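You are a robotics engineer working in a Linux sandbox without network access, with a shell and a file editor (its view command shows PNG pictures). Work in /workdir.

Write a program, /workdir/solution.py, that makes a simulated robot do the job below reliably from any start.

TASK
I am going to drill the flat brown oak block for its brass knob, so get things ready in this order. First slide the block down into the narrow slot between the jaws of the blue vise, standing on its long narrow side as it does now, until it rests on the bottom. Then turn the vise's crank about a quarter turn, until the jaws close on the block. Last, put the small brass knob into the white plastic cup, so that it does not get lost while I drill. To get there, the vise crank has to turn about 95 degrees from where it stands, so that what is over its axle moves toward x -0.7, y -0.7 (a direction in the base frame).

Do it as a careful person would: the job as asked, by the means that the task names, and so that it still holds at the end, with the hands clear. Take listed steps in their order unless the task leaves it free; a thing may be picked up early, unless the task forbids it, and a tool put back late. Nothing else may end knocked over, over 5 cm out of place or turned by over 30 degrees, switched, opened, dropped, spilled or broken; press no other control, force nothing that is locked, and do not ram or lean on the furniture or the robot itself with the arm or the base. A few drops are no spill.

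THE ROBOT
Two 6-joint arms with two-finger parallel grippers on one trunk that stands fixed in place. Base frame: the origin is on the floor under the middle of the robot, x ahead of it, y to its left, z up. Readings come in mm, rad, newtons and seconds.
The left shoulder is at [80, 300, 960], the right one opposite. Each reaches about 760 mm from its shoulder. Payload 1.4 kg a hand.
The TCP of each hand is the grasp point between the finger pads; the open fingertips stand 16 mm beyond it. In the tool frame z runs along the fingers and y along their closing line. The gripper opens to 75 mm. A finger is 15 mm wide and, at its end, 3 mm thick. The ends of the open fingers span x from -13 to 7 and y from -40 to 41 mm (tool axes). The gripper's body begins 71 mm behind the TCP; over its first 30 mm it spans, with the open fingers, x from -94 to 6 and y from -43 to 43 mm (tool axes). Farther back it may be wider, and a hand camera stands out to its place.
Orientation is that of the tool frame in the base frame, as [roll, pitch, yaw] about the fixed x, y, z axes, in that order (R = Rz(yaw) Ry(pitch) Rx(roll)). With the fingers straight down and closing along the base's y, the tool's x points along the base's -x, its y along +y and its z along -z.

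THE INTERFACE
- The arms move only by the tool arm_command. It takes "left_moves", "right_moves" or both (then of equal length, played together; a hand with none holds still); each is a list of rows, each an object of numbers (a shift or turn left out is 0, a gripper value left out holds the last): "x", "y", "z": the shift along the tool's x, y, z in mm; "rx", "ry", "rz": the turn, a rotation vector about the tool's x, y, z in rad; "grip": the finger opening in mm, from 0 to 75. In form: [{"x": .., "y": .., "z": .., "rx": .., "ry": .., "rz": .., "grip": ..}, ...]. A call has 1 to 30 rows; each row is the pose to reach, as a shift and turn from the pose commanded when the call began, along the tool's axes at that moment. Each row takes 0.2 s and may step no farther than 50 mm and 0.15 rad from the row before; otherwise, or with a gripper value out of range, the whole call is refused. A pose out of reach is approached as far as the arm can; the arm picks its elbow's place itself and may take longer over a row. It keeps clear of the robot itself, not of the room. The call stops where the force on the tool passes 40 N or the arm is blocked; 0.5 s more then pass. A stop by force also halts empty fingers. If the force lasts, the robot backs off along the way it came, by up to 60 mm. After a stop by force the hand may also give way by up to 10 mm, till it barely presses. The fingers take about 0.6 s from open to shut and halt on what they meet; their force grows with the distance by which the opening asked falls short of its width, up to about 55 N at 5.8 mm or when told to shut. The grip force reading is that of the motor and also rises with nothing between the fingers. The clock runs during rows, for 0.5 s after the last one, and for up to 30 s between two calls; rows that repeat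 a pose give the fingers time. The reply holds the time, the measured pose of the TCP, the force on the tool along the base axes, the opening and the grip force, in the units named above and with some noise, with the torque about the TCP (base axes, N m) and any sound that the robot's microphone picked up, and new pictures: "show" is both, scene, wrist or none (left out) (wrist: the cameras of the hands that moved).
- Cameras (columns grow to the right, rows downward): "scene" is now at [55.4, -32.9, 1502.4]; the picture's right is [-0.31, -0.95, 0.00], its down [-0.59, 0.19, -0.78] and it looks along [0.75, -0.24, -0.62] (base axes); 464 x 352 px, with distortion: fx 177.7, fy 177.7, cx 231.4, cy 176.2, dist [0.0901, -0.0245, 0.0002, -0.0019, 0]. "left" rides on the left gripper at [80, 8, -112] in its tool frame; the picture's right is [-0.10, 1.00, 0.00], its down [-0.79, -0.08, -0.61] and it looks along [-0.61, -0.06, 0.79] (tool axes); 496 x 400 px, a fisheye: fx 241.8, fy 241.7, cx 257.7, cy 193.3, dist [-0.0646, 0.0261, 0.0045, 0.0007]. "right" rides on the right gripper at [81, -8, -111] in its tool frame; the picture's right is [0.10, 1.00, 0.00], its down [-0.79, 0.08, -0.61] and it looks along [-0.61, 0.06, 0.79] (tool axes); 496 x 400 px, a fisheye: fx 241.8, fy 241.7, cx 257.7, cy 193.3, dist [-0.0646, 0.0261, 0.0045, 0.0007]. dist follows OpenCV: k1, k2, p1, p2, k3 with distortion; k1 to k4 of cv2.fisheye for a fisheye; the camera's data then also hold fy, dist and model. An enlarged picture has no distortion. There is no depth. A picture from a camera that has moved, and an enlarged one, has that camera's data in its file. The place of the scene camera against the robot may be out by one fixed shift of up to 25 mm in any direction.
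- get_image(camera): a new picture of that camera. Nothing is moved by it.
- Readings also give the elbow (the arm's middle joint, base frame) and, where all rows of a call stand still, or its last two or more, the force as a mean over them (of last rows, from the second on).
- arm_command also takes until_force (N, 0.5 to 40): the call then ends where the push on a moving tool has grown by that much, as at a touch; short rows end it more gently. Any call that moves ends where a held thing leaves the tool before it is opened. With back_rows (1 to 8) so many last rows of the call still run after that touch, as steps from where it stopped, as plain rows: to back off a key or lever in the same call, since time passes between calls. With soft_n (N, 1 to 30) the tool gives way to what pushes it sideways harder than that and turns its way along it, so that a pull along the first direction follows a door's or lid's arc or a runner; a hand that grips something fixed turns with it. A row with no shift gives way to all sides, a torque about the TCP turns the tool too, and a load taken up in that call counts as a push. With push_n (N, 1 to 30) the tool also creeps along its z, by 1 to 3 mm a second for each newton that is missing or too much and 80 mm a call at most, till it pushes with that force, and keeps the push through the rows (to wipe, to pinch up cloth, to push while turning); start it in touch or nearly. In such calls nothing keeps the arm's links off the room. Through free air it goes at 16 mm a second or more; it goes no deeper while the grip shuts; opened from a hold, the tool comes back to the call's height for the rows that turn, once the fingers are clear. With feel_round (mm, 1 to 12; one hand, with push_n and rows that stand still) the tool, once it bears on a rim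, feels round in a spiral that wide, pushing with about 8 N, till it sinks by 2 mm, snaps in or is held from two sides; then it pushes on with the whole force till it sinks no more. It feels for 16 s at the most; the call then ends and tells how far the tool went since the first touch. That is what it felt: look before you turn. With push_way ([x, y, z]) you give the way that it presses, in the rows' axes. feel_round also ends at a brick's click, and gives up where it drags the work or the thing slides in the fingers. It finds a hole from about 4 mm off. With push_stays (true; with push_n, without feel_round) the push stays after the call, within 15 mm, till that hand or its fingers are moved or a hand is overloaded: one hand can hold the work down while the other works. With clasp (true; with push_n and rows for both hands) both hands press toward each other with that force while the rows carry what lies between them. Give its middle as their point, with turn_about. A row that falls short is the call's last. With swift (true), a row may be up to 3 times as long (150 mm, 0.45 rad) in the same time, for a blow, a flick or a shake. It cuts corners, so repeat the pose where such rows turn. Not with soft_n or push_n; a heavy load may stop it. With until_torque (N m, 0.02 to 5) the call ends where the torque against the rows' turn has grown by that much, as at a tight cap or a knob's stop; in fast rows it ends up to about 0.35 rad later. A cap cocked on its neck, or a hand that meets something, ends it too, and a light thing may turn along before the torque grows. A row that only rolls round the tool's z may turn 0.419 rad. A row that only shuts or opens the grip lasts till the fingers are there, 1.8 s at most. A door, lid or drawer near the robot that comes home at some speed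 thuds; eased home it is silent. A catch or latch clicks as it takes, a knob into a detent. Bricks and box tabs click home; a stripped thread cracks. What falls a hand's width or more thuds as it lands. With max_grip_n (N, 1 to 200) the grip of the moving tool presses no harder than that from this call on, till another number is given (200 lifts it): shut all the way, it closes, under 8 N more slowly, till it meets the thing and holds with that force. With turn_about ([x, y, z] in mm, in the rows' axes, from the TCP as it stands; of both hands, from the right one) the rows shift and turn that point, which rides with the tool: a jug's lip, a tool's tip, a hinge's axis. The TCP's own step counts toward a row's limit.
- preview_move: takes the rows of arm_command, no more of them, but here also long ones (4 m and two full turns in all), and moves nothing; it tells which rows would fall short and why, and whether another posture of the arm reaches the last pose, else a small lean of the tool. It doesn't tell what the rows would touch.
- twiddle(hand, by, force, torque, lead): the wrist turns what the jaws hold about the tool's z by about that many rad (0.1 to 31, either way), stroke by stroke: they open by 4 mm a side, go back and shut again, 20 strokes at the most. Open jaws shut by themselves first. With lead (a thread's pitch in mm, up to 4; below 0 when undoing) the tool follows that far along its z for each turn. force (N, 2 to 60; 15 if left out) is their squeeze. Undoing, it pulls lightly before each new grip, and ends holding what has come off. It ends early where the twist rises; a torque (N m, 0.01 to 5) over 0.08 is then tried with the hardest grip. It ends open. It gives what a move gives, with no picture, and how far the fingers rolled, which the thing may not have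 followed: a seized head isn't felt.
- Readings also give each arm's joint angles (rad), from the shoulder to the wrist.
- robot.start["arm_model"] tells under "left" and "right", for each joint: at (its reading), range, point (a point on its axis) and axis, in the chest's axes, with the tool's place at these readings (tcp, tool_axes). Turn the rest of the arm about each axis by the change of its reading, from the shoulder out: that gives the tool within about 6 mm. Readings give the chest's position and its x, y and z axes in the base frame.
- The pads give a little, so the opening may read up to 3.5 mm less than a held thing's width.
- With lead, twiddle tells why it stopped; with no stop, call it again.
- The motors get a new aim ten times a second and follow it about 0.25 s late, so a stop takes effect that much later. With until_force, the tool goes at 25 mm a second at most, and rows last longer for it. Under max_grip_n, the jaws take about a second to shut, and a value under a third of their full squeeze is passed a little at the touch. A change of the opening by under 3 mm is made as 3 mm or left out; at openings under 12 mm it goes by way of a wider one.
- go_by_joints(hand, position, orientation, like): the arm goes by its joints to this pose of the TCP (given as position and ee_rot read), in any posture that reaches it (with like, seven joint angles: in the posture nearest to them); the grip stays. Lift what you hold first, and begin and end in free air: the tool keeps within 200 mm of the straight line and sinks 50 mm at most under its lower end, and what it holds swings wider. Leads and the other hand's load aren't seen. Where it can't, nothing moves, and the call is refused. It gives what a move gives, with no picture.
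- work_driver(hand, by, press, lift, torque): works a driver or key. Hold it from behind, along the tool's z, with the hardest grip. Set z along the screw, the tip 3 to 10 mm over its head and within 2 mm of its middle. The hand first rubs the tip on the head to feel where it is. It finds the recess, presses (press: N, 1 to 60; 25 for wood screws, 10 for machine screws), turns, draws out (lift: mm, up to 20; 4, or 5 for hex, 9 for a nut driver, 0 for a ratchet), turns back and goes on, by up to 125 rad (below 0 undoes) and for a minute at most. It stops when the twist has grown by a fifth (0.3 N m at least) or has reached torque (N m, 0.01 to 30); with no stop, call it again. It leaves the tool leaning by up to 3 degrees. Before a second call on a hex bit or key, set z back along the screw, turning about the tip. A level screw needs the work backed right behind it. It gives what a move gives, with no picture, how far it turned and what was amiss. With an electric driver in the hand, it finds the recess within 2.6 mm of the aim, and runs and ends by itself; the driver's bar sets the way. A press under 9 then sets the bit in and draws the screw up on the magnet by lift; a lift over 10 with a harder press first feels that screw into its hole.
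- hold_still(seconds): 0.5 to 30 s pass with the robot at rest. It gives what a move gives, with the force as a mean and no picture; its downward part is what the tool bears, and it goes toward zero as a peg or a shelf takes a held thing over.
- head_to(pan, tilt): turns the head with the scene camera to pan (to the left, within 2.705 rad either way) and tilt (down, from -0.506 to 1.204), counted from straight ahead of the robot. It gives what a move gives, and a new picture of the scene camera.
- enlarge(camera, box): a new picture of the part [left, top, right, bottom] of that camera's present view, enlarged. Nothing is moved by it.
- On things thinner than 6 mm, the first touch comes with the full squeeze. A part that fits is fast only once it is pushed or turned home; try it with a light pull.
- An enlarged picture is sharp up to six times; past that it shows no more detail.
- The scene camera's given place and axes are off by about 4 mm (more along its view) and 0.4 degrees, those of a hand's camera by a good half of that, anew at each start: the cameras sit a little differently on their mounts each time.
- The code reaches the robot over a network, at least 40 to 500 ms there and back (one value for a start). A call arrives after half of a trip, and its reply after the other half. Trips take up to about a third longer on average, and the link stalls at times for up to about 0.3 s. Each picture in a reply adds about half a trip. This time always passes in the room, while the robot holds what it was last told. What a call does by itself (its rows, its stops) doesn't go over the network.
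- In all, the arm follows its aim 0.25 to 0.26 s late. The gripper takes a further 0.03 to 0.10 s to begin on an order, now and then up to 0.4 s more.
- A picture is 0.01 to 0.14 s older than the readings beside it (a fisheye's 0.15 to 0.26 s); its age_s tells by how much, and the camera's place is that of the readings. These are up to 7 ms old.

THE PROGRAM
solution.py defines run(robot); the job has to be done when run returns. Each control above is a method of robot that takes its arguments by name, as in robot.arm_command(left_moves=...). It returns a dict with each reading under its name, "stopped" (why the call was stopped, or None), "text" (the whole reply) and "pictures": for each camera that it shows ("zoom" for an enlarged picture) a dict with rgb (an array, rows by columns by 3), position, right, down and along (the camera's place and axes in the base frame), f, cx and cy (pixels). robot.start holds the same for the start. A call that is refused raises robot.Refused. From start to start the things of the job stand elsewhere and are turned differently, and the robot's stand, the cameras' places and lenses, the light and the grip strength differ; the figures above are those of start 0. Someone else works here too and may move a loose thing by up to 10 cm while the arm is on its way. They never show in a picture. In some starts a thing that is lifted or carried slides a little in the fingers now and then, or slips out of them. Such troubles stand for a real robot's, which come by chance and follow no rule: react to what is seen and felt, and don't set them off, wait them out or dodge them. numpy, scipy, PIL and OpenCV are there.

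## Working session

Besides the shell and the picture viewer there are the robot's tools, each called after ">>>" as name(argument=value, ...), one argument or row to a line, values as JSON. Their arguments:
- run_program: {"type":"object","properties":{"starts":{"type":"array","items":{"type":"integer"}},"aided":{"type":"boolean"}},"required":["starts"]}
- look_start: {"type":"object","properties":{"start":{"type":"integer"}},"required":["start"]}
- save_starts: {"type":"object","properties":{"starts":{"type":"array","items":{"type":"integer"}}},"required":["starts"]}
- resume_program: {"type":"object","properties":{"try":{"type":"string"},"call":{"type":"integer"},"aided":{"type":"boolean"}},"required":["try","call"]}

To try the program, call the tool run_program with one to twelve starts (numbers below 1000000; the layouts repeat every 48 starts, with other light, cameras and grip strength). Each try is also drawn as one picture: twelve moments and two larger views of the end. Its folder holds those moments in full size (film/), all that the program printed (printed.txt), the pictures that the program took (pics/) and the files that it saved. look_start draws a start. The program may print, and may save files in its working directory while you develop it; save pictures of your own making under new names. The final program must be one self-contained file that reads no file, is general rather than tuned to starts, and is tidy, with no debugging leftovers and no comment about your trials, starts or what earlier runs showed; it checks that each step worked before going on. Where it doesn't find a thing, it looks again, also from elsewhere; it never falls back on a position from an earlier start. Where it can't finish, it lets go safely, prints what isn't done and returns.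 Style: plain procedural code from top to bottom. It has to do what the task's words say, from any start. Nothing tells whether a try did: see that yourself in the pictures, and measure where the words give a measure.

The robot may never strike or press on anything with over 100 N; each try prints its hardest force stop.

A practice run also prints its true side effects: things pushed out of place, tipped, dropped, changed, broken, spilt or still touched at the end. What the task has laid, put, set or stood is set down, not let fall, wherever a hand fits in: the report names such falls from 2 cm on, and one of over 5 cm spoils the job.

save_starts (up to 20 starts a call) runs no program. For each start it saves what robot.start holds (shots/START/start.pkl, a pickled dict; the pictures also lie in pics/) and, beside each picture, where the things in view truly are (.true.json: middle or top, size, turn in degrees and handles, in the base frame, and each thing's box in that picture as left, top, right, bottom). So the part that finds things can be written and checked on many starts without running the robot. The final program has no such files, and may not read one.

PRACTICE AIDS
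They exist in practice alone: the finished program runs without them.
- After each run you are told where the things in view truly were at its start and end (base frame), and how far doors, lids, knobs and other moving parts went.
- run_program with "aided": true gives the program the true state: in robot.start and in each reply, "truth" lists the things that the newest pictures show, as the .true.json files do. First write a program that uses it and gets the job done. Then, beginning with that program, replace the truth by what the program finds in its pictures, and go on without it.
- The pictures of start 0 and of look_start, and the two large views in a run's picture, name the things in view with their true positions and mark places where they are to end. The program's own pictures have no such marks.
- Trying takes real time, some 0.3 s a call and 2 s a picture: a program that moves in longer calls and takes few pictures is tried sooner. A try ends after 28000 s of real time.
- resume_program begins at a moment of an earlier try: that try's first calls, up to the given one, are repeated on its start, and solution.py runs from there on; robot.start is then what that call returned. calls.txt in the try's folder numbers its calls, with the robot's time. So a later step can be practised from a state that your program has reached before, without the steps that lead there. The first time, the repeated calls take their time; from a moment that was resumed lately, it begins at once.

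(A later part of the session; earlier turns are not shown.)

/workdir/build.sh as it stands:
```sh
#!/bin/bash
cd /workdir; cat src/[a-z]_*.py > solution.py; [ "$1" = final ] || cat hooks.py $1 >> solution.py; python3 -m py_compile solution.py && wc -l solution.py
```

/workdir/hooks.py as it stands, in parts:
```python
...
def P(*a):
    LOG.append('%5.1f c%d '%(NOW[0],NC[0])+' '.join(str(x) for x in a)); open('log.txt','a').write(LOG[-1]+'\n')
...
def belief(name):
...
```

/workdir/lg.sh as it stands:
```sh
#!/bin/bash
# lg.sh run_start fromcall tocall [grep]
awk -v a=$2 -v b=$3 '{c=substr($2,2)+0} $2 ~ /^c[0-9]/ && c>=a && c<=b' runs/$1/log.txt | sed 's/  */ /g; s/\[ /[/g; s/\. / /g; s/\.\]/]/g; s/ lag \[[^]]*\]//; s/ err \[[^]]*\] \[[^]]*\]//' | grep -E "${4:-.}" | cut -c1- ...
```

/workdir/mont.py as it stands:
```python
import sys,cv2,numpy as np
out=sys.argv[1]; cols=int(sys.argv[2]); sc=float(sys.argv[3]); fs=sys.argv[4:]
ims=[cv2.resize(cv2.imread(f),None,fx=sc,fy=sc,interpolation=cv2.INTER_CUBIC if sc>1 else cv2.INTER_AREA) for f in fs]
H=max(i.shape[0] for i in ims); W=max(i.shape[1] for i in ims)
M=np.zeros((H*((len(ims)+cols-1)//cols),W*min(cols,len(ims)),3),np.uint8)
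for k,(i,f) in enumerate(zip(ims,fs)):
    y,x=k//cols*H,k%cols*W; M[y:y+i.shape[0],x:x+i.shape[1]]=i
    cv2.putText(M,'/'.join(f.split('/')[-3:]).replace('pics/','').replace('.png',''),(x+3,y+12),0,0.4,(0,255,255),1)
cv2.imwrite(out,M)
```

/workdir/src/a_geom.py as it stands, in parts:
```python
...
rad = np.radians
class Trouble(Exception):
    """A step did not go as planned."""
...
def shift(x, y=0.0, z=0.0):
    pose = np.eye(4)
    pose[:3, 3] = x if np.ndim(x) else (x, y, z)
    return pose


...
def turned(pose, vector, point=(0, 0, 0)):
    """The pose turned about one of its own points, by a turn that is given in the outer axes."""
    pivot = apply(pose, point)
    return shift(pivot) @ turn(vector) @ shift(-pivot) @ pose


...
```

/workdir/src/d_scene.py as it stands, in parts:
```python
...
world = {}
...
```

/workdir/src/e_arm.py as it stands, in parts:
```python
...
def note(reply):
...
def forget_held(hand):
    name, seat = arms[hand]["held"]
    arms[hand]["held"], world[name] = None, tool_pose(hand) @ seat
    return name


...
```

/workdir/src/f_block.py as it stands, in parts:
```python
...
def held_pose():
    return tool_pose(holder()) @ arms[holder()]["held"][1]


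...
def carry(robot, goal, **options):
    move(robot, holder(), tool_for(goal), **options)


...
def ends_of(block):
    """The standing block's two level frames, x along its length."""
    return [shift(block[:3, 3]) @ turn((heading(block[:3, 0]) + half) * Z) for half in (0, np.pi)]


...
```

View /workdir/runs/054_start118/film.png

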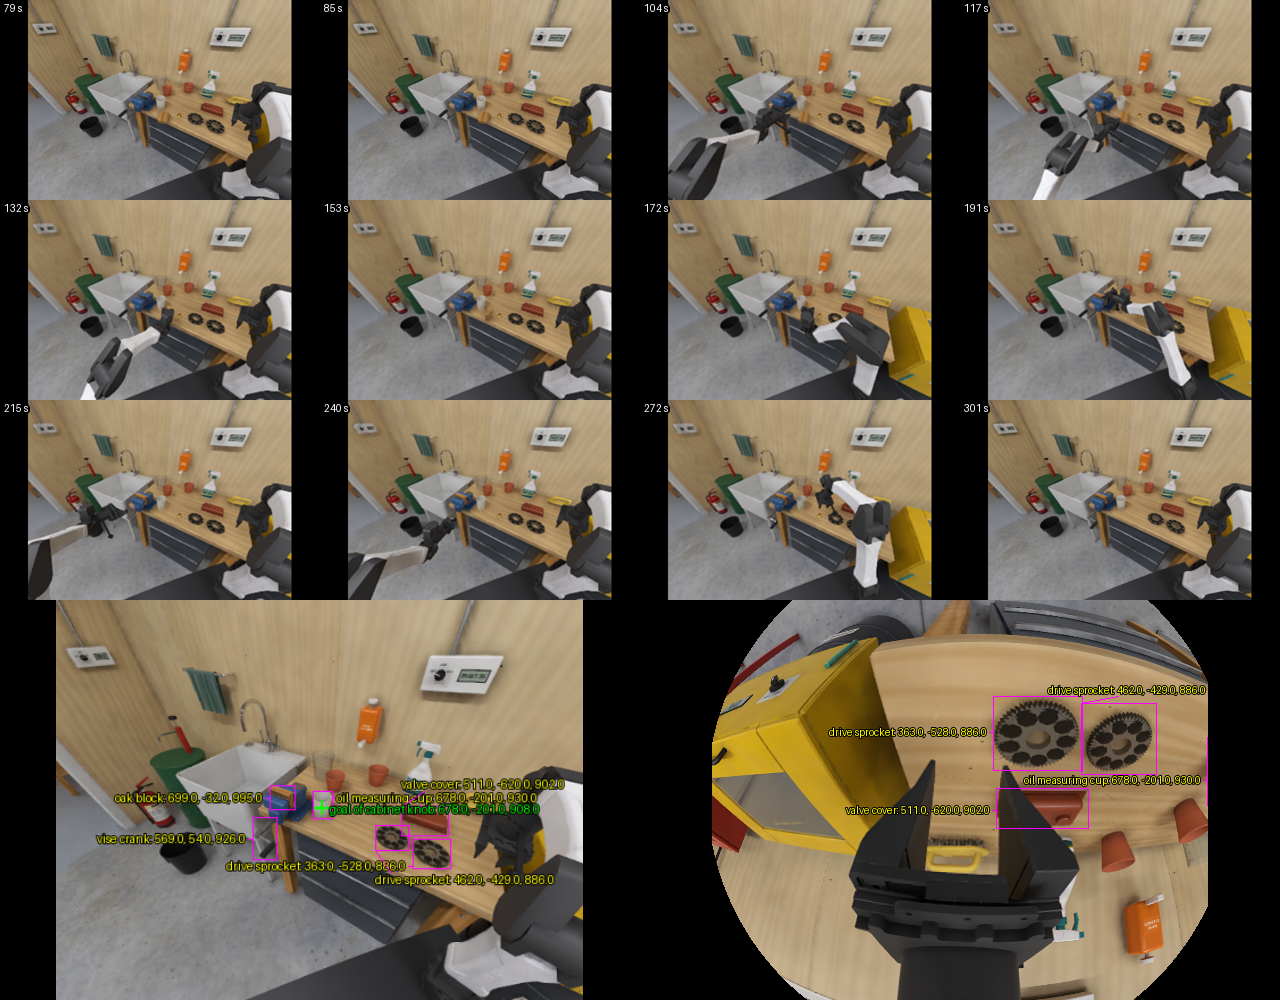

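```bash
cd /workdir; cat > e32.py <<'EOF'
_slide=slide_into_slot; DROPPED=[]
def slide_into_slot(robot):
    if DROPPED: P('READY'); print('READY'); raise SystemExit
    DROPPED.append(1); r=np.random.default_rng(int(abs(robot.start['right_position'][0]*1000+robot.start['left_position'][1]*10)))
    start=ends_of(held_pose())[0]; h=r.uniform(55,90); n=r.uniform(15,50)
    carry(robot,shift(0,0,50)@start,step=12,tries=1)
    carry(robot,shift(h*Z+n*world['vise'][:3,0])@turned(start,r.choice([-1,1])*rad(22)*start[:3,0]),step=12,tries=1)
    P('DROP',belief('block'))
    note(robot.arm_command(right_moves=[{'grip':40.}]*3)); forget_held('right')
    raise Trouble('dropped')
_run1=_run
def _run(robot):
    try: _run1(robot)
    except SystemExit: pass
EOF
./build.sh e32.py
```

```text
1632 solution.py
```

>>> run_program(
  starts=[102,103,105,106,108,109,110,111],
  aided=true,
)

```text
start 102: the program ran to its end; ended at 289 s after 194 calls; force stops 0; side effects: none; picture: runs/055_start102/film.png
truly, at the start (base frame, mm): oak block middle [554.0, -197.0, 917.0], turned 72.0 degrees; vise jaws top [731.0, 4.0, 958.0], turned -135.0 degrees; vise crank middle [625.0, 111.0, 960.0], turned to 0.0 degrees (shut 0.0, open 360.0); cabinet knob middle [448.0, -291.0, 893.0], turned 135.0 degrees; oil measuring cup middle [629.0, -366.0, 930.0], turned -134.0 degrees; drive sprocket middle [386.0, -505.0, 886.0], turned 45.0 degrees; drive sprocket middle [287.0, -604.0, 886.0], turned 45.0 degrees; rag cabinet top drawer middle [631.0, -349.0, 713.0], slid to -0.0 (shut 0.0, open 392.0); vise jaw middle [700.0, 36.0, 968.0], slid to 0.0 (shut 0.0, open 42.0); valve cover middle [436.0, -696.0, 902.0], turned 45.0 degrees
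truly, at the end (base frame, mm): oak block middle [574.0, -192.0, 895.0], turned -27.0 degrees; vise jaws top [731.0, 4.0, 958.0], turned -135.0 degrees; vise crank middle [625.0, 111.0, 960.0], turned to 0.0 degrees (shut 0.0, open 360.0); cabinet knob middle [448.0, -291.0, 893.0], turned 135.0 degrees; oil measuring cup middle [629.0, -366.0, 930.0], turned -134.0 degrees; drive sprocket middle [287.0, -604.0, 886.0], turned 45.0 degrees; drive sprocket middle [386.0, -505.0, 886.0], turned 45.0 degrees; valve cover middle [436.0, -696.0, 902.0], turned 45.0 degrees; washer heat dial middle [-1.0, -748.0, 800.0], turned to -0.0 degrees (shut 0.0, open 80.0)
truly, parts that move: vise crank turns from 0 (shut) to 360 (open) degrees: 0 at the start, 0 to 0 on the way, 0 at the end; rag cabinet top drawer slides from 0 (shut) to 392 (open) mm: -0 at the start, -0 to -0 on the way, -0 at the end; vise jaw slides from 0 (shut) to 42 (open) mm: 0 at the start, 0 to 0 on the way, 0 at the end; spray bottle trigger turns from 0 (shut) to 20 (open) degrees: -0 at the start, -0 to -0 on the way, -0 at the end; rag cabinet second drawer slides from 0 (shut) to 392 (open) mm: 0 at the start, 0 to 0 on the way, 0 at the end; washer heat dial turns from 0 (shut) to 80 (open) degrees: -0 at the start, -0 to -0 on the way, -0 at the end
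Trouble: dropped
Trouble: the block is not where it was
Trouble: the block is not where it was
Trouble: the block is not where it was
Trouble: a pose is out of the arm's reach
Trouble: the block is not where it was
Trouble: the block is not where it was
Trouble: the block is not where it was
Not done: the block is not in the vise, the crank is not turned, the knob is not in the cup.
t 289 calls 194

start 103: the program ran to its end; ended at 72 s after 81 calls; force stops 0; side effects: none; picture: runs/055_start103/film.png
truly, at the start (base frame, mm): oak block middle [634.0, -129.0, 917.0], turned -34.0 degrees; vise jaws top [731.0, 4.0, 958.0], turned -135.0 degrees; vise crank middle [625.0, 111.0, 960.0], turned to 0.0 degrees (shut 0.0, open 360.0); cabinet knob middle [542.0, -206.0, 893.0], turned -27.0 degrees; oil measuring cup middle [618.0, -311.0, 930.0], turned 95.0 degrees; drive sprocket middle [402.0, -489.0, 886.0], turned 45.0 degrees; drive sprocket middle [501.0, -390.0, 886.0], turned 45.0 degrees; rag cabinet top drawer middle [631.0, -349.0, 713.0], slid to -0.0 (shut 0.0, open 392.0); valve cover middle [550.0, -581.0, 902.0], turned 45.0 degrees; vise jaw middle [700.0, 36.0, 968.0], slid to 0.0 (shut 0.0, open 42.0)
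truly, at the end (base frame, mm): oak block middle [618.0, -203.0, 895.0], turned -10.0 degrees; vise jaws top [731.0, 4.0, 958.0], turned -135.0 degrees; vise crank middle [625.0, 111.0, 960.0], turned to 0.0 degrees (shut 0.0, open 360.0); cabinet knob middle [542.0, -206.0, 893.0], turned -27.0 degrees; oil measuring cup middle [618.0, -311.0, 930.0], turned 95.0 degrees; drive sprocket middle [402.0, -489.0, 886.0], turned 45.0 degrees; drive sprocket middle [501.0, -390.0, 886.0], turned 45.0 degrees; valve cover middle [550.0, -581.0, 902.0], turned 45.0 degrees; washer heat dial middle [-1.0, -748.0, 800.0], turned to -0.0 degrees (shut 0.0, open 80.0)
truly, parts that move: vise crank turns from 0 (shut) to 360 (open) degrees: 0 at the start, 0 to 0 on the way, 0 at the end; rag cabinet top drawer slides from 0 (shut) to 392 (open) mm: -0 at the start, -0 to -0 on the way, -0 at the end; vise jaw slides from 0 (shut) to 42 (open) mm: 0 at the start, 0 to 0 on the way, 0 at the end; spray bottle trigger turns from 0 (shut) to 20 (open) degrees: -0 at the start, -0 to -0 on the way, -0 at the end; washer heat dial turns from 0 (shut) to 80 (open) degrees: -0 at the start, -0 to -0 on the way, -0 at the end
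Trouble: dropped
Trouble: the block can't be reached where it is
Trouble: the block can't be reached where it is
Trouble: the block can't be reached where it is
Trouble: the block can't be reached where it is
Trouble: the block can't be reached where it is
Trouble: the block can't be reached where it is
Trouble: the block can't be reached where it is
Not done: the block is not in the vise, the crank is not turned, the knob is not in the cup.
t 45 calls 81

start 105: the program ran to its end; ended at 66 s after 57 calls; force stops 0; side effects: oak block is still touched; picture: runs/055_start105/film.png
truly, at the start (base frame, mm): oak block middle [630.0, -124.0, 917.0], turned 5.0 degrees; vise jaws top [731.0, 4.0, 958.0], turned -135.0 degrees; vise crank middle [625.0, 111.0, 960.0], turned to 0.0 degrees (shut 0.0, open 360.0); cabinet knob middle [566.0, -303.0, 893.0], turned 139.0 degrees; oil measuring cup middle [739.0, -220.0, 930.0], turned 46.0 degrees; drive sprocket middle [482.0, -409.0, 886.0], turned 45.0 degrees; drive sprocket middle [383.0, -508.0, 886.0], turned 45.0 degrees; rag cabinet top drawer middle [631.0, -349.0, 713.0], slid to -0.0 (shut 0.0, open 392.0); valve cover middle [532.0, -600.0, 902.0], turned 45.0 degrees; vise jaw middle [700.0, 36.0, 968.0], slid to 0.0 (shut 0.0, open 42.0)
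truly, at the end (base frame, mm): oak block middle [629.0, -155.0, 918.0], turned 0.0 degrees; vise jaws top [731.0, 4.0, 958.0], turned -135.0 degrees; vise crank middle [625.0, 111.0, 960.0], turned to 0.0 degrees (shut 0.0, open 360.0); cabinet knob middle [566.0, -303.0, 893.0], turned 139.0 degrees; oil measuring cup middle [739.0, -220.0, 930.0], turned 46.0 degrees; vise jaw middle [700.0, 36.0, 968.0], slid to 0.0 (shut 0.0, open 42.0); drive sprocket middle [482.0, -409.0, 886.0], turned 45.0 degrees; rag cabinet top drawer middle [631.0, -349.0, 713.0], slid to -0.0 (shut 0.0, open 392.0); sponge middle [887.0, -80.0, 896.0]; flower pot middle [877.0, -283.0, 925.0], turned 45.0 degrees; measuring jug middle [1025.0, -247.0, 952.0], turned 45.0 degrees
truly, parts that move: vise crank turns from 0 (shut) to 360 (open) degrees: 0 at the start, 0 to 0 on the way, 0 at the end; rag cabinet top drawer slides from 0 (shut) to 392 (open) mm: -0 at the start, -0 to -0 on the way, -0 at the end; vise jaw slides from 0 (shut) to 42 (open) mm: 0 at the start, 0 to 0 on the way, 0 at the end
Trouble: dropped
READY
t 66 calls 57

start 106: the program ran to its end; ended at 137 s after 113 calls; force stops 0; side effects: oak block is still touched; picture: runs/055_start106/film.png
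truly, at the start (base frame, mm): oak block middle [604.0, -157.0, 917.0], turned -156.0 degrees; vise jaws top [767.0, 40.0, 958.0], turned -135.0 degrees; vise crank middle [660.0, 146.0, 960.0], turned to 0.0 degrees (shut 0.0, open 360.0); cabinet knob middle [508.0, -267.0, 893.0], turned -23.0 degrees; oil measuring cup middle [663.0, -372.0, 930.0], turned -85.0 degrees; drive sprocket middle [436.0, -455.0, 886.0], turned 45.0 degrees; drive sprocket middle [337.0, -554.0, 886.0], turned 45.0 degrees; valve cover middle [486.0, -646.0, 902.0], turned 45.0 degrees; rag cabinet top drawer middle [667.0, -313.0, 713.0], slid to -0.0 (shut 0.0, open 392.0); vise jaw middle [735.0, 71.0, 968.0], slid to 0.0 (shut 0.0, open 42.0)
truly, at the end (base frame, mm): oak block middle [630.0, -136.0, 918.0], turned 171.0 degrees; vise jaws top [767.0, 40.0, 958.0], turned -135.0 degrees; vise crank middle [660.0, 146.0, 960.0], turned to 0.0 degrees (shut 0.0, open 360.0); cabinet knob middle [508.0, -267.0, 893.0], turned -23.0 degrees; oil measuring cup middle [663.0, -372.0, 930.0], turned -85.0 degrees; vise jaw middle [735.0, 71.0, 968.0], slid to 0.0 (shut 0.0, open 42.0); rag cabinet top drawer middle [667.0, -313.0, 713.0], slid to -0.0 (shut 0.0, open 392.0); flower pot middle [912.0, -247.0, 925.0], turned 45.0 degrees; drive sprocket middle [436.0, -455.0, 886.0], turned 45.0 degrees
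truly, parts that move: vise crank turns from 0 (shut) to 360 (open) degrees: 0 at the start, 0 to 0 on the way, 0 at the end; rag cabinet top drawer slides from 0 (shut) to 392 (open) mm: -0 at the start, -0 to -0 on the way, -0 at the end; vise jaw slides from 0 (shut) to 42 (open) mm: 0 at the start, 0 to 0 on the way, 0 at the end; washer heat dial turns from 0 (shut) to 80 (open) degrees: -0 at the start, -0 to -0 on the way, -0 at the end; rag cabinet second drawer slides from 0 (shut) to 392 (open) mm: 0 at the start, 0 to 0 on the way, 0 at the end
Trouble: dropped
READY
t 136 calls 113

start 108: the program ran to its end; ended at 466 s after 495 calls; force stops 0; side effects: oak block on the floor; picture: runs/055_start108/film.png
truly, at the start (base frame, mm): oak block middle [647.0, -105.0, 917.0], turned 5.0 degrees; vise jaws top [731.0, 4.0, 958.0], turned -135.0 degrees; vise crank middle [625.0, 111.0, 960.0], turned to 0.0 degrees (shut 0.0, open 360.0); cabinet knob middle [524.0, -299.0, 893.0], turned -8.0 degrees; oil measuring cup middle [610.0, -385.0, 930.0], turned -94.0 degrees; drive sprocket middle [455.0, -436.0, 886.0], turned 45.0 degrees; drive sprocket middle [356.0, -535.0, 886.0], turned 45.0 degrees; rag cabinet top drawer middle [631.0, -349.0, 713.0], slid to -0.0 (shut 0.0, open 392.0); valve cover middle [504.0, -627.0, 902.0], turned 45.0 degrees; vise jaw middle [700.0, 36.0, 968.0], slid to 0.0 (shut 0.0, open 42.0)
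truly, at the end (base frame, mm): 
truly, parts that move: vise crank turns from 0 (shut) to 360 (open) degrees: 0 at the start, 0 to 0 on the way, 0 at the end; rag cabinet top drawer slides from 0 (shut) to 392 (open) mm: -0 at the start, -0 to -0 on the way, -0 at the end; vise jaw slides from 0 (shut) to 42 (open) mm: 0 at the start, 0 to 0 on the way, 0 at the end
Trouble: dropped
Trouble: the block is not to be seen
Trouble: the block is not to be seen
Trouble: the block is not to be seen
Trouble: the block is not to be seen
Trouble: the block is not to be seen
Trouble: the block is not to be seen
Trouble: the block is not to be seen
Not done: the block is not in the vise, the crank is not turned, the knob is not in the cup.
t 466 calls 495

start 109: the program ran to its end; ended at 389 s after 548 calls; force stops 0; side effects: oak block on the floor; picture: runs/055_start109/film.png
truly, at the start (base frame, mm): oak block middle [513.0, -233.0, 917.0], turned -131.0 degrees; vise jaws top [696.0, -31.0, 958.0], turned -135.0 degrees; vise crank middle [589.0, 75.0, 960.0], turned to 0.0 degrees (shut 0.0, open 360.0); oil measuring cup middle [664.0, -267.0, 930.0], turned 87.0 degrees; drive sprocket middle [424.0, -467.0, 886.0], turned 45.0 degrees; drive sprocket middle [325.0, -566.0, 886.0], turned 45.0 degrees; rag cabinet top drawer middle [596.0, -384.0, 713.0], slid to -0.0 (shut 0.0, open 392.0); valve cover middle [474.0, -658.0, 902.0], turned 45.0 degrees; vise jaw middle [664.0, 0.0, 968.0], slid to 0.0 (shut 0.0, open 42.0)
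truly, at the end (base frame, mm): oak block middle [207.0, -351.0, 15.0], turned -100.0 degrees; vise jaws top [696.0, -31.0, 958.0], turned -135.0 degrees; vise crank middle [589.0, 75.0, 960.0], turned to 0.0 degrees (shut 0.0, open 360.0); cabinet knob middle [607.0, -335.0, 893.0], turned 28.0 degrees; oil measuring cup middle [664.0, -267.0, 930.0], turned 87.0 degrees; drive sprocket middle [325.0, -566.0, 886.0], turned 45.0 degrees; drive sprocket middle [424.0, -467.0, 886.0], turned 45.0 degrees; valve cover middle [474.0, -658.0, 902.0], turned 45.0 degrees
truly, parts that move: vise crank turns from 0 (shut) to 360 (open) degrees: 0 at the start, 0 to 0 on the way, 0 at the end; rag cabinet top drawer slides from 0 (shut) to 392 (open) mm: -0 at the start, -0 to -0 on the way, -0 at the end; vise jaw slides from 0 (shut) to 42 (open) mm: 0 at the start, 0 to 0 on the way, 0 at the end; spray bottle trigger turns from 0 (shut) to 20 (open) degrees: -0 at the start, -0 to -0 on the way, -0 at the end
Trouble: dropped
Trouble: the block is not to be seen
Trouble: the block is not to be seen
Trouble: the block is not to be seen
Trouble: the block is not to be seen
Trouble: the block is not to be seen
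Trouble: the block is not to be seen
Trouble: the block is not to be seen
Not done: the block is not in the vise, the crank is not turned, the knob is not in the cup.
t 389 calls 548

start 110: the program ran to its end; ended at 117 s after 79 calls; force stops 0; side effects: oak block is still touched; picture: runs/055_start110/film.png
truly, at the start (base frame, mm): oak block middle [561.0, -203.0, 917.0], turned 149.0 degrees; vise jaws top [731.0, 4.0, 958.0], turned -135.0 degrees; vise crank middle [625.0, 111.0, 960.0], turned to 0.0 degrees (shut 0.0, open 360.0); cabinet knob middle [455.0, -296.0, 893.0], turned -18.0 degrees; oil measuring cup middle [553.0, -395.0, 930.0], turned -38.0 degrees; drive sprocket middle [386.0, -505.0, 886.0], turned 45.0 degrees; drive sprocket middle [287.0, -604.0, 886.0], turned 45.0 degrees; rag cabinet top drawer middle [631.0, -349.0, 713.0], slid to -0.0 (shut 0.0, open 392.0); vise jaw middle [700.0, 36.0, 968.0], slid to 0.0 (shut 0.0, open 42.0); valve cover middle [436.0, -696.0, 902.0], turned 45.0 degrees
truly, at the end (base frame, mm): oak block middle [555.0, -217.0, 918.0], turned 154.0 degrees; vise jaws top [731.0, 4.0, 958.0], turned -135.0 degrees; vise crank middle [625.0, 111.0, 960.0], turned to 0.0 degrees (shut 0.0, open 360.0); cabinet knob middle [455.0, -296.0, 893.0], turned -18.0 degrees; oil measuring cup middle [553.0, -395.0, 930.0], turned -38.0 degrees; vise jaw middle [700.0, 36.0, 968.0], slid to 0.0 (shut 0.0, open 42.0); rag cabinet top drawer middle [631.0, -349.0, 713.0], slid to -0.0 (shut 0.0, open 392.0); flower pot middle [877.0, -283.0, 925.0], turned 45.0 degrees; sponge middle [887.0, -80.0, 896.0]
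truly, parts that move: vise crank turns from 0 (shut) to 360 (open) degrees: 0 at the start, 0 to 0 on the way, 0 at the end; rag cabinet top drawer slides from 0 (shut) to 392 (open) mm: -0 at the start, -0 to -0 on the way, -0 at the end; vise jaw slides from 0 (shut) to 42 (open) mm: 0 at the start, 0 to 0 on the way, 0 at the end; spray bottle trigger turns from 0 (shut) to 20 (open) degrees: -0 at the start, -0 to -0 on the way, -0 at the end; rag cabinet second drawer slides from 0 (shut) to 392 (open) mm: 0 at the start, 0 to 0 on the way, 0 at the end
Trouble: dropped
READY
t 116 calls 79

start 111: the program ran to its end; ended at 115 s after 104 calls; force stops 0; side effects: none; picture: runs/055_start111/film.png
truly, at the start (base frame, mm): oak block middle [622.0, -136.0, 917.0], turned 90.0 degrees; vise jaws top [731.0, 4.0, 958.0], turned -135.0 degrees; vise crank middle [625.0, 111.0, 960.0], turned to 0.0 degrees (shut 0.0, open 360.0); cabinet knob middle [524.0, -244.0, 893.0], turned -22.0 degrees; oil measuring cup middle [716.0, -308.0, 930.0], turned -33.0 degrees; drive sprocket middle [481.0, -410.0, 886.0], turned 45.0 degrees; drive sprocket middle [382.0, -509.0, 886.0], turned 45.0 degrees; rag cabinet top drawer middle [631.0, -349.0, 713.0], slid to -0.0 (shut 0.0, open 392.0); valve cover middle [530.0, -601.0, 902.0], turned 45.0 degrees; vise jaw middle [700.0, 36.0, 968.0], slid to 0.0 (shut 0.0, open 42.0)
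truly, at the end (base frame, mm): oak block middle [651.0, -233.0, 895.0], turned 19.0 degrees; vise jaws top [731.0, 4.0, 958.0], turned -135.0 degrees; vise crank middle [625.0, 111.0, 960.0], turned to 0.0 degrees (shut 0.0, open 360.0); cabinet knob middle [524.0, -244.0, 893.0], turned -22.0 degrees; oil measuring cup middle [716.0, -308.0, 930.0], turned -33.0 degrees; drive sprocket middle [382.0, -509.0, 886.0], turned 45.0 degrees; drive sprocket middle [481.0, -410.0, 886.0], turned 45.0 degrees; valve cover middle [530.0, -601.0, 902.0], turned 45.0 degrees; washer heat dial middle [-1.0, -748.0, 800.0], turned to -0.0 degrees (shut 0.0, open 80.0)
truly, parts that move: vise crank turns from 0 (shut) to 360 (open) degrees: 0 at the start, 0 to 0 on the way, 0 at the end; rag cabinet top drawer slides from 0 (shut) to 392 (open) mm: -0 at the start, -0 to -0 on the way, -0 at the end; vise jaw slides from 0 (shut) to 42 (open) mm: 0 at the start, 0 to 0 on the way, 0 at the end; washer heat dial turns from 0 (shut) to 80 (open) degrees: -0 at the start, -0 to -0 on the way, -0 at the end
Trouble: dropped
Trouble: the block can't be reached where it is
Trouble: the block can't be reached where it is
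Trouble: the block can't be reached where it is
Trouble: the block can't be reached where it is
Trouble: the block can't be reached where it is
Trouble: the block can't be reached where it is
Trouble: the block can't be reached where it is
Not done: the block is not in the vise, the crank is not turned, the knob is not in the cup.
t 83 calls 104
```

```bash
cd /workdir; for s in 102 103 105 106 108 109 110 111; do echo "== $s"; sed -n '/DROP/,$p' runs/055_start$s/log.txt | grep -E "DROP|find block|PUSH|plan|SIGHT|TROUBLE|READY" | sed 's/  */ /g; s/\[ /[/g; s/ err \[[^]]*\] \[[^]]*\]//' | cut -c1-150 | awk '{k=$0; sub(/^ *[0-9.]+ c[0-9]+/,"",k)} !seen[substr(k,1,22)]++' | head -9; done
```

```text
== 102
 69.8 c61 DROP [74.5 -258. 21.1] yaw -45.4 tilt 21.6 | true [74.2 -257.1 20. ] yaw -45 tilt 21
 71.1 c62 TROUBLE in block_into_vise dropped
 79.6 c73 find block True [27.1 -250.8 -62.7] yaw -72.2 tilt 90.0 | true [27.6 -250. -63. ] yaw -72 tilt 90
 79.6 c73 PUSH [87.3 -229.9 -53. ] [44.5 -243.6 -53. ]
 97.3 c79 NOSIGHT block sup 0.41 0.35 d [7. 9. -0.8] S23 [28.9 -250.1 -62.8] yaw -72.0 tilt 90.0 | true [27.6 -250. -63. ] yaw -72 tilt 90 
101.7 c84 NOSIGHT block sup 0.76 0.70 d [-2.4 0. -25.9] S33 [29.5 -251. -63.4] yaw -71.9 tilt 90.0 | true [27.6 -250. -63. ] yaw -72 tilt 90 
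101.7 c85 NOSIGHT block sup 0.99 0.44 d [2.8 -1.9 -38.1] S43 [29.5 -251. -63.4] yaw -71.9 tilt 90.0 | true [27.6 -250. -63. ] yaw -72 tilt 90 
101.7 c85 TROUBLE in push_block the block is not where it was
111.7 c96 find block True [26.7 -250.8 -63. ] yaw -72.3 tilt 90.0 | true [27.6 -250. -63. ] yaw -72 tilt 90
== 103
 31.1 c27 DROP [55. -162.1 33. ] yaw -78.5 tilt 21.2 | true [52.3 -163.1 32. ] yaw -78 tilt 21
 32.9 c28 TROUBLE in block_into_vise dropped
 45.1 c39 find block True [65.4 -227.9 -63.2] yaw -55.2 tilt 90.0 | true [66.5 -226.7 -63. ] yaw -55 tilt 90
 45.1 c53 find block True [65.5 -227.9 -63.3] yaw -55.1 tilt 90.0 | true [66.5 -226.7 -63. ] yaw -55 tilt 90
 45.1 c60 find block True [65.6 -227.8 -63.4] yaw -55.2 tilt 90.0 | true [66.5 -226.7 -63. ] yaw -55 tilt 90
== 105
 35.6 c34 DROP [65.5 -167.4 17.9] yaw -39.6 tilt 21.6 | true [64.3 -163.8 20. ] yaw -39 tilt 22
 37.2 c35 TROUBLE in block_into_vise dropped
 46.1 c45 find block True [35.5 -186. -39.3] yaw -45.6 tilt 0.0 | true [38.9 -183.6 -41. ] yaw -45 tilt 0
 65.7 c57 READY
== 106
 62.4 c52 DROP [67.7 -240.2 30.3] yaw -55.5 tilt 21.3 | true [65.1 -242.7 27. ] yaw -58 tilt 22
 63.8 c53 TROUBLE in block_into_vise dropped
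 76.2 c64 find block True [42.7 -270. -39.8] yaw -54.5 tilt 0.0 | true [44.5 -268.8 -41. ] yaw -54 tilt 0
 76.2 c64 right plan askew 0 pitch 48 back -2 to [30. -220. -40.5]
113.1 c97 find block True [27.4 -221.5 -40.4] yaw -54.4 tilt 0.0 | true [27.6 -220.8 -41. ] yaw -54 tilt 0
136.5 c113 READY
== 108
 36.4 c30 DROP [34.9 -136.3 36.1] yaw -39.9 tilt 21.5 | true [33.9 -136.2 35. ] yaw -39 tilt 22
 38.0 c31 TROUBLE in block_into_vise dropped
 47.6 c45 find block False -
== 109
 61.2 c59 DROP [66.8 -281.9 50.1] yaw -43.7 tilt 21.4 | true [62.2 -278.5 48. ] yaw -44 tilt 20
 62.6 c60 TROUBLE in block_into_vise dropped
 70.2 c74 find block False -
== 110
 38.3 c28 DROP [69.5 -267.5 17. ] yaw -75.7 tilt 21.9 | true [67.9 -266.3 19. ] yaw -77 tilt 22
 39.9 c29 TROUBLE in block_into_vise dropped
 52.5 c40 find block True [50. -286.8 -42.6] yaw 74.3 tilt 0.0 | true [49.5 -286.1 -41. ] yaw 74 tilt 0
 52.5 c40 right plan askew 10 pitch 55 back -5 to [30. -280. -40.5]
 93.2 c69 find block True [30.3 -282. -41.4] yaw -70.9 tilt 0.0 | true [31.8 -281.1 -41. ] yaw -71 tilt 0
116.5 c79 READY
== 111
 69.9 c50 DROP [70.7 -176.6 23.8] yaw -43.9 tilt 21.5 | true [70. -173.7 23. ] yaw -44 tilt 22
 71.3 c51 TROUBLE in block_into_vise dropped
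 82.9 c62 find block True [110.3 -224.8 -64.2] yaw -26.0 tilt 90.0 | true [111. -224.6 -63. ] yaw -26 tilt 90
```

```bash
cd /workdir; ./lg.sh 055_start102 73 200 | grep -v find | head -44; ls runs/055_start102/o0[7-9]* runs/055_start102/o1* | xargs -n1 basename | tr '\n' ' '; python3 mont.py m.png 3 0.9 $(ls runs/055_start102/o0[7-9]* | head -6)
```

```text
 79.6 c73 PUSH [87.3 -229.9 -53 ] [44.5 -243.6 -53 ]
 88.2 c74 grip 0 -> 0.0
 94.5 c75 travel right 27 room 157 42 42
 94.5 c76 sight block sup 0.99 0.85 d [-28.9 15.2 14.1] S31 [28.9 -250.1 -62.8] yaw -72.0 tilt 90.0 | true [27.6 -250 -63 ] yaw -72 tilt 90 
 97.3 c78 move [100 -233 -22] miss [-10.8 -12.6 -26.2] 5.5 F [-1 1 1]
 97.3 c79 NOSIGHT block sup 0.41 0.35 d [7 9 -0.8] S23 [28.9 -250.1 -62.8] yaw -72.0 tilt 90.0 | true [27.6 -250 -63 ] yaw -72 tilt 90 
 97.3 c80 sight block sup 1.00 0.95 d [-3.4 0.2 18.8] S23 [29.5 -251 -63.4] yaw -71.9 tilt 90.0 | true [27.6 -250 -63 ] yaw -72 tilt 90 
101.7 c83 move [107 -224 -54] miss [-2.8 -5.5 27.7] 1.5 F [-9 -2 28]
101.7 c84 NOSIGHT block sup 0.76 0.70 d [-2.4 0 -25.9] S33 [29.5 -251 -63.4] yaw -71.9 tilt 90.0 | true [27.6 -250 -63 ] yaw -72 tilt 90 
101.7 c85 NOSIGHT block sup 0.99 0.44 d [2.8 -1.9 -38.1] S43 [29.5 -251 -63.4] yaw -71.9 tilt 90.0 | true [27.6 -250 -63 ] yaw -72 tilt 90 
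101.7 c85 TROUBLE in push_block the block is not where it was
104.1 c86 grip 50 -> 50.4
111.7 c88 travel right 21 room 82 82 178
111.7 c89 inslot False 0.00 [29.5 -251 -63.4] yaw -71.9 tilt 90.0 | true [27.6 -250 -63 ] yaw -72 tilt 90
111.7 c96 PUSH [86.9 -230 -53.3] [44.1 -243.7 -53.3]
120.0 c97 grip 0 -> 0.0
128.1 c99 travel right 32 room 171 42 42
128.1 c100 NOSIGHT block sup 0.50 0.92 d [-30 15.2 12.4] S36 [26.7 -250.8 -63 ] yaw -72.3 tilt 90.0 | true [27.6 -250 -63 ] yaw -72 tilt 90 
128.1 c101 NOSIGHT block sup 0.50 0.93 d [-30.1 15.2 11.8] S36 [26.7 -250.8 -63 ] yaw -72.3 tilt 90.0 | true [27.6 -250 -63 ] yaw -72 tilt 90 
128.1 c101 TROUBLE in push_block the block is not where it was
130.1 c102 grip 50 -> 49.7
139.0 c104 travel right 25 room 203 148 148
139.0 c105 inslot False 0.00 [26.7 -250.8 -63 ] yaw -72.3 tilt 90.0 | true [27.6 -250 -63 ] yaw -72 tilt 90
139.0 c112 PUSH [86.9 -230.1 -53.2] [44 -243.7 -53.2]
147.7 c113 grip 0 -> 0.0
155.9 c115 travel right 33 room 170 42 42
155.9 c116 sight block sup 0.70 0.93 d [-29.7 15.7 12.8] S36 [27.3 -250.6 -62.8] yaw -72.2 tilt 90.0 | true [27.6 -250 -63 ] yaw -72 tilt 90 
159.8 c118 move [99 -234 -22] miss [-9.3 -10.1 28.3] 0.3 F [-5 -2 -0]
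159.8 c119 NOSIGHT block sup 0.12 0.39 d [2.7 -2.5 -6.3] S14 [27.3 -250.6 -62.8] yaw -72.2 tilt 90.0 | true [27.6 -250 -63 ] yaw -72 tilt 90 
159.8 c120 NOSIGHT block sup 0.99 0.78 d [-1.6 0.1 24.5] S32 [27.3 -250.6 -62.8] yaw -72.2 tilt 90.0 | true [27.6 -250 -63 ] yaw -72 tilt 90 
159.8 c120 TROUBLE in push_block the block is not where it was
161.7 c121 grip 50 -> 50.6
169.3 c123 travel right 21 room 106 105 158
169.3 c124 inslot False 0.00 [27.3 -250.6 -62.8] yaw -72.2 tilt 90.0 | true [27.6 -250 -63 ] yaw -72 tilt 90
169.3 c131 PUSH [86.8 -230.1 -53.1] [43.9 -243.8 -53.1]
177.9 c132 grip 0 -> 0.0
186.0 c134 travel right 32 room 173 42 42
186.0 c135 sight block sup 0.65 0.91 d [-29.1 15.8 13.5] S37 [27.2 -250.2 -62.6] yaw -72.3 tilt 90.0 | true [27.6 -250 -63 ] yaw -72 tilt 90 
190.6 c137 move [99 -234 -22] miss [-12 -16.9 22.8] 2.1 F [-3 -0 -0]
190.6 c138 sight block sup 0.97 0.74 d [0.5 -2.6 15.1] S21 [27.7 -248.7 -64.3] yaw -72.4 tilt 90.0 | true [27.6 -250 -63 ] yaw -72 tilt 90 
197.3 c141 move [105 -223 -55] miss [6.4 8.5 72 ] 8.5 F [8 1 2]
197.3 c142 NOSIGHT block sup 0.99 0.83 d [-6.5 2.2 -21.6] S32 [27.7 -248.7 -64.3] yaw -72.4 tilt 90.0 | true [27.6 -250 -63 ] yaw -72 tilt 90 
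197.3 c143 sight block sup 0.99 0.84 d [-7.1 2.1 -21.6] S30 [28.5 -248.9 -64.3] yaw -71.8 tilt 90.0 | true [27.6 -250 -63 ] yaw -72 tilt 90 
197.3 c143 TROUBLE in move a pose is out of the arm's reach
o076_block0.png o079_block0.png o080_block0.png o084_block0.png o085_block0.png o100_block0.png o101_block0.png o116_block0.png o119_block0.png o120_block0.png o135_block0.png o138_block0.png o142_block0.png o143_block0.png o158_block0.png o159_block0.png o174_block0.png o175_block0.png o190_block0.png o191_block0.png 
```

View /workdir/m.png

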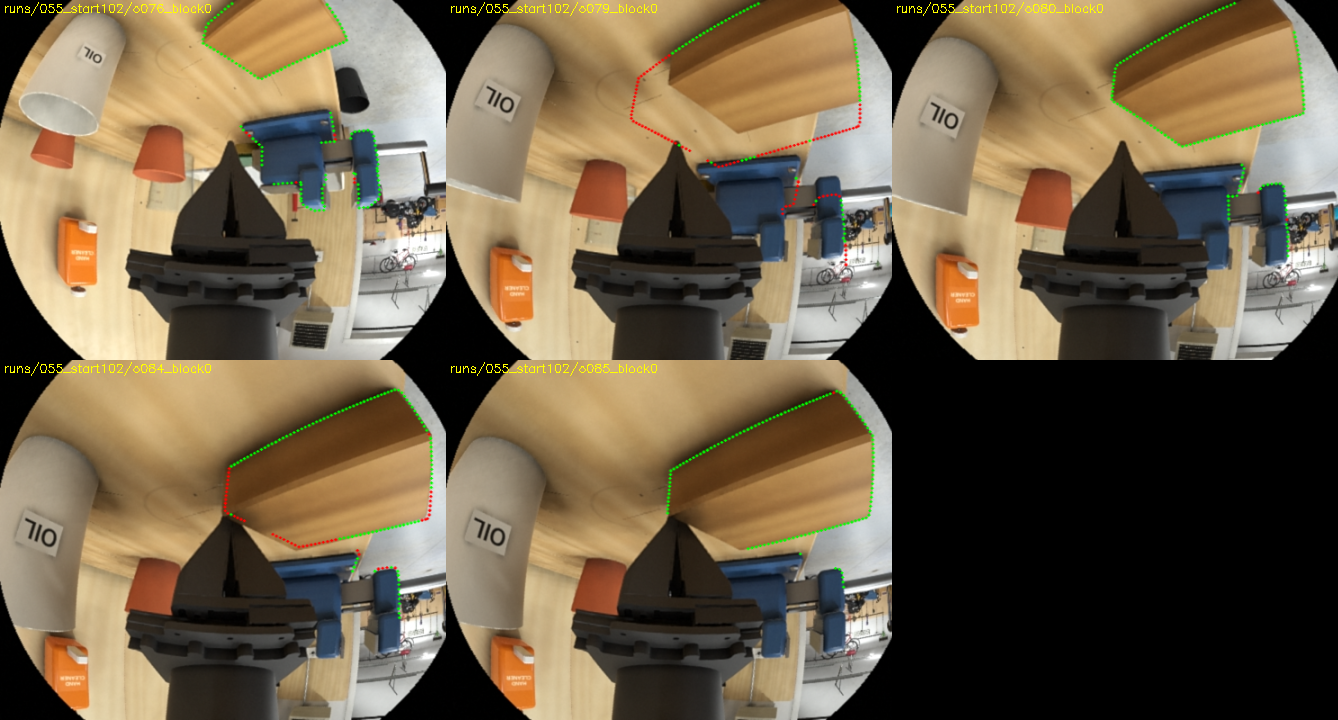

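```bash
cd /workdir; awk '$1>=75 && $1<=83 || $1>=136 && $1<=141 {printf "%d n%d cmd", $1,$3; for(i=11;i<=16;i++) printf " %.3f",$i; printf " | got"; for(i=17;i<=22;i++) printf " %.3f",$i; printf " | lag"; for(i=29;i<=34;i++) printf " %.3f",$i; print ""}' runs/055_start102/fol.txt; grep -E " c7[68] " runs/055_start102/log.txt | cut -c1-200
```

```text
75 n27 cmd 0.138 0.834 0.641 1.057 1.508 -0.091 | got 0.133 0.845 0.597 1.089 1.506 -0.091 | lag -0.000 0.000 -0.006 0.009 0.001 -0.002
77 n4 cmd 0.102 1.177 0.360 1.138 1.486 -0.160 | got 0.103 1.189 0.374 1.141 1.489 -0.155 | lag 0.003 -0.019 0.051 -0.028 0.006 0.003
78 n2 cmd 0.101 1.175 0.360 1.159 1.480 -0.166 | got 0.101 1.173 0.344 1.169 1.482 -0.164 | lag 0.002 -0.020 -0.007 -0.007 -0.000 -0.003
81 n3 cmd 0.102 1.289 0.360 1.126 1.487 -0.153 | got 0.099 1.183 0.368 1.087 1.492 -0.159 | lag 0.002 -0.006 0.023 -0.015 0.001 0.001
82 n2 cmd 0.108 1.394 0.360 1.187 1.476 -0.150 | got 0.101 1.262 0.253 1.194 1.492 -0.157 | lag 0.005 0.098 -0.001 0.043 -0.006 0.004
83 n2 cmd 0.110 1.395 0.360 1.134 1.469 -0.149 | got 0.101 1.248 0.211 1.187 1.489 -0.157 | lag 0.006 0.100 0.100 -0.006 -0.012 0.005
136 n8 cmd 0.079 1.293 0.360 1.233 1.445 -0.149 | got 0.073 1.044 0.417 1.187 1.459 -0.150 | lag -0.021 0.100 -0.067 0.058 -0.064 0.011
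137 n2 cmd 0.114 1.293 0.360 1.217 1.506 -0.156 | got 0.103 1.066 0.368 1.197 1.524 -0.161 | lag 0.009 0.100 -0.050 0.042 -0.010 0.004
139 n7 cmd 0.122 1.336 0.360 1.085 1.479 -0.139 | got 0.110 1.066 0.433 1.019 1.510 -0.152 | lag 0.008 0.100 -0.001 0.016 -0.022 0.007
140 n6 cmd 0.123 1.336 0.360 1.137 1.474 -0.136 | got 0.115 1.129 0.353 1.131 1.501 -0.150 | lag 0.010 0.100 -0.066 0.065 -0.027 0.010
141 n5 cmd 0.117 1.336 0.360 1.065 1.481 -0.135 | got 0.113 1.075 0.422 0.997 1.503 -0.145 | lag 0.006 0.100 0.014 0.001 -0.024 0.012
 94.5 c76 sight block sup 0.99 0.85 d [-28.9  15.2  14.1] S31 err [-28.9  15.2  14.1] [ 1.4 -2.7 -2.1] [  28.9 -250.1  -62.8] yaw -72.0 tilt 90.0 | true [  27.6 -250.   -63. ] yaw -72 tilt 90 
 97.3 c78   move [ 100. -233.  -22.] miss [-10.8 -12.6 -26.2] 5.5 lag [  2.  -6.  23. -15.   1.   1.] F [-1.  1.  1.]
```

```bash
cd /workdir; for r in 047_start68 043_start57; do n=$(grep "out of the arm" runs/$r/log.txt | head -1 | awk '{print substr($2,2)}'); ./lg.sh $r $((n-12)) $((n+22)) "sight|SIGHT|TROUBLE|move|plan" | cut -c1-130 | head -22; echo; done; python3 - <<'EOF'
import glob,re,numpy as np
E=[]
for f in glob.glob('/workdir/runs/04[1-9]*/log.txt')+glob.glob('/workdir/runs/05[15]*/log.txt'):
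    prev=''
    for l in open(f):
        m=re.search(r' sight (\w+) .* err \[([^]]*)\] \[([^]]*)\]',l)
        if m and 'travel' in prev and m[1] in('block','knob'): E.append([float(x) for x in (m[2]+' '+m[3]).split()])
        prev=l
E=np.array(E); np.set_printoptions(precision=1,suppress=True); print(len(E)); print(np.percentile(E,[1,5,25,50,75,95,99],axis=0))
EOF
```

```text
112.4 c104 sight knob sup 0.97 0.81 d [-7.1 0.4 11.2] [118.8 -334.4 -64.8] | true [117.4 -332.2 -65 ] 
114.0 c105 move [109 -342 -21] miss [0.5 0.4 1 ] 0.3 F [0 -0 2]
114.0 c106 sight knob sup 0.97 0.69 d [0.5 0.9 1.2] [119.5 -335.1 -65.1] | true [117.4 -332.2 -65 ] 
117.0 c109 move [115 -339 -55] miss [0.8 -0.1 1.4] 0.2 F [-5 2 -3]
117.0 c110 sight knob sup 0.92 0.65 d [-0.3 0.1 -2 ] [121.3 -335.3 -65.3] | true [117.4 -332.2 -65 ] 
118.4 c111 move [117 -339 -67] miss [0.6 0.1 7 ] 0.3 F [1 0 5]
118.4 c112 sight knob sup 0.92 0.62 d [-0.2 0.1 1.4] [121 -335.5 -65.6] | true [117.4 -332.2 -65 ] 
121.1 c114 move [114 -342 -26] miss [1 1.2 -1.7] 0.3 F [6 1 -0]
121.1 c114 TROUBLE in move a pose is out of the arm's reach
131.6 c120 move [109 -487 79] miss [1.4 0.6 -0.7] 0.2 F [-8 3 -5]
131.6 c121 sight cup sup 0.99 0.82 d [2.2 1.9 -2.2] [179.4 -457.9 -27.1] | true [180.3 -457.4 -28 ] KNOB [110.1 -480.5 69.4] | tru
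134.1 c123 move [174 -460 64] miss [-0.6 -0 -3.3] 0.6 F [5 -2 2]
134.1 c124 sight cup sup 0.99 0.58 d [1.1 1.5 0.5] [179.2 -459.4 -27.8] | true [180.3 -457.4 -28 ] KNOB [175 -457.2 54.5] | true [
135.7 c125 move [174 -462 37] miss [-0.3 -1.9 -0.4] 0.2 F [8 -3 3]
136.9 c126 move [174 -462 19] miss [0.3 0 -0.4] 0.4 F [6 -2 2]
139.7 c128 move [174 -462 78] miss [-0.3 -0.1 3.6] 0.5 F [-9 4 -6]
140.8 c129 move [109 -487 79] miss [0.1 -0.1 -2.3] 0.7 F [5 -3 4]

106.4 c93 sight crank sup 0.74 0.81 d [-2.6 -8.3 -1.2] angle 88.4 true 88.5 jaw 0.8 
114.6 c97 TROUBLE in move a pose is out of the arm's reach
131.4 c108 sight knob sup 0.97 0.80 d [-2.5 -5.8 17.7] [97.8 -337.2 -63.7] | true [100.4 -334.2 -65 ] 
133.3 c109 move [89 -345 -23] miss [1 -1.2 1 ] 0.3 F [1 1 2]
133.3 c110 sight knob sup 0.94 0.76 d [-1.2 -0.6 -1.1] [97.8 -337.4 -63.5] | true [100.4 -334.2 -65 ] 
134.9 c111 move [95 -340 -55] miss [1.4 0.5 0 ] 0.3 F [3 0 2]
134.9 c112 sight knob sup 0.91 0.72 d [-2.6 0.8 -0.1] [99.4 -335.2 -63.6] | true [100.4 -334.2 -65 ] 
137.1 c114 move [96 -338 -55] miss [-0.6 0.2 -1.1] 0.2 F [-5 0 -0]
137.1 c115 sight knob sup 0.90 0.74 d [0.6 -0.2 0.7] [99.4 -334.1 -64 ] | true [100.4 -334.2 -65 ] 
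138.7 c116 move [96 -337 -68] miss [1 0.6 10.1] 0.5 F [2 -2 8]
138.7 c117 sight knob sup 0.90 0.75 d [0.3 0.1 -0.3] [99.6 -333.9 -64.2] | true [100.4 -334.2 -65 ] 
140.2 c118 TROUBLE in grasp the fingers did not close on the knob

208
[[-32.6 -22.2  -6.1  -5.4  -4.4  -3.2]
 [-26.3 -17.6  -1.9  -3.6  -3.   -2.8]
 [-10.6 -11.6   2.7  -1.6  -1.2  -1.2]
 [ -3.5  -2.4   6.7  -0.7   0.3  -0.3]
 [  7.2   7.5  12.8   1.1   1.7   0.8]
 [ 17.6  15.3  19.2   2.9   3.1   2.7]
 [ 26.8  18.6  25.    5.2   4.5   3.6]]
```

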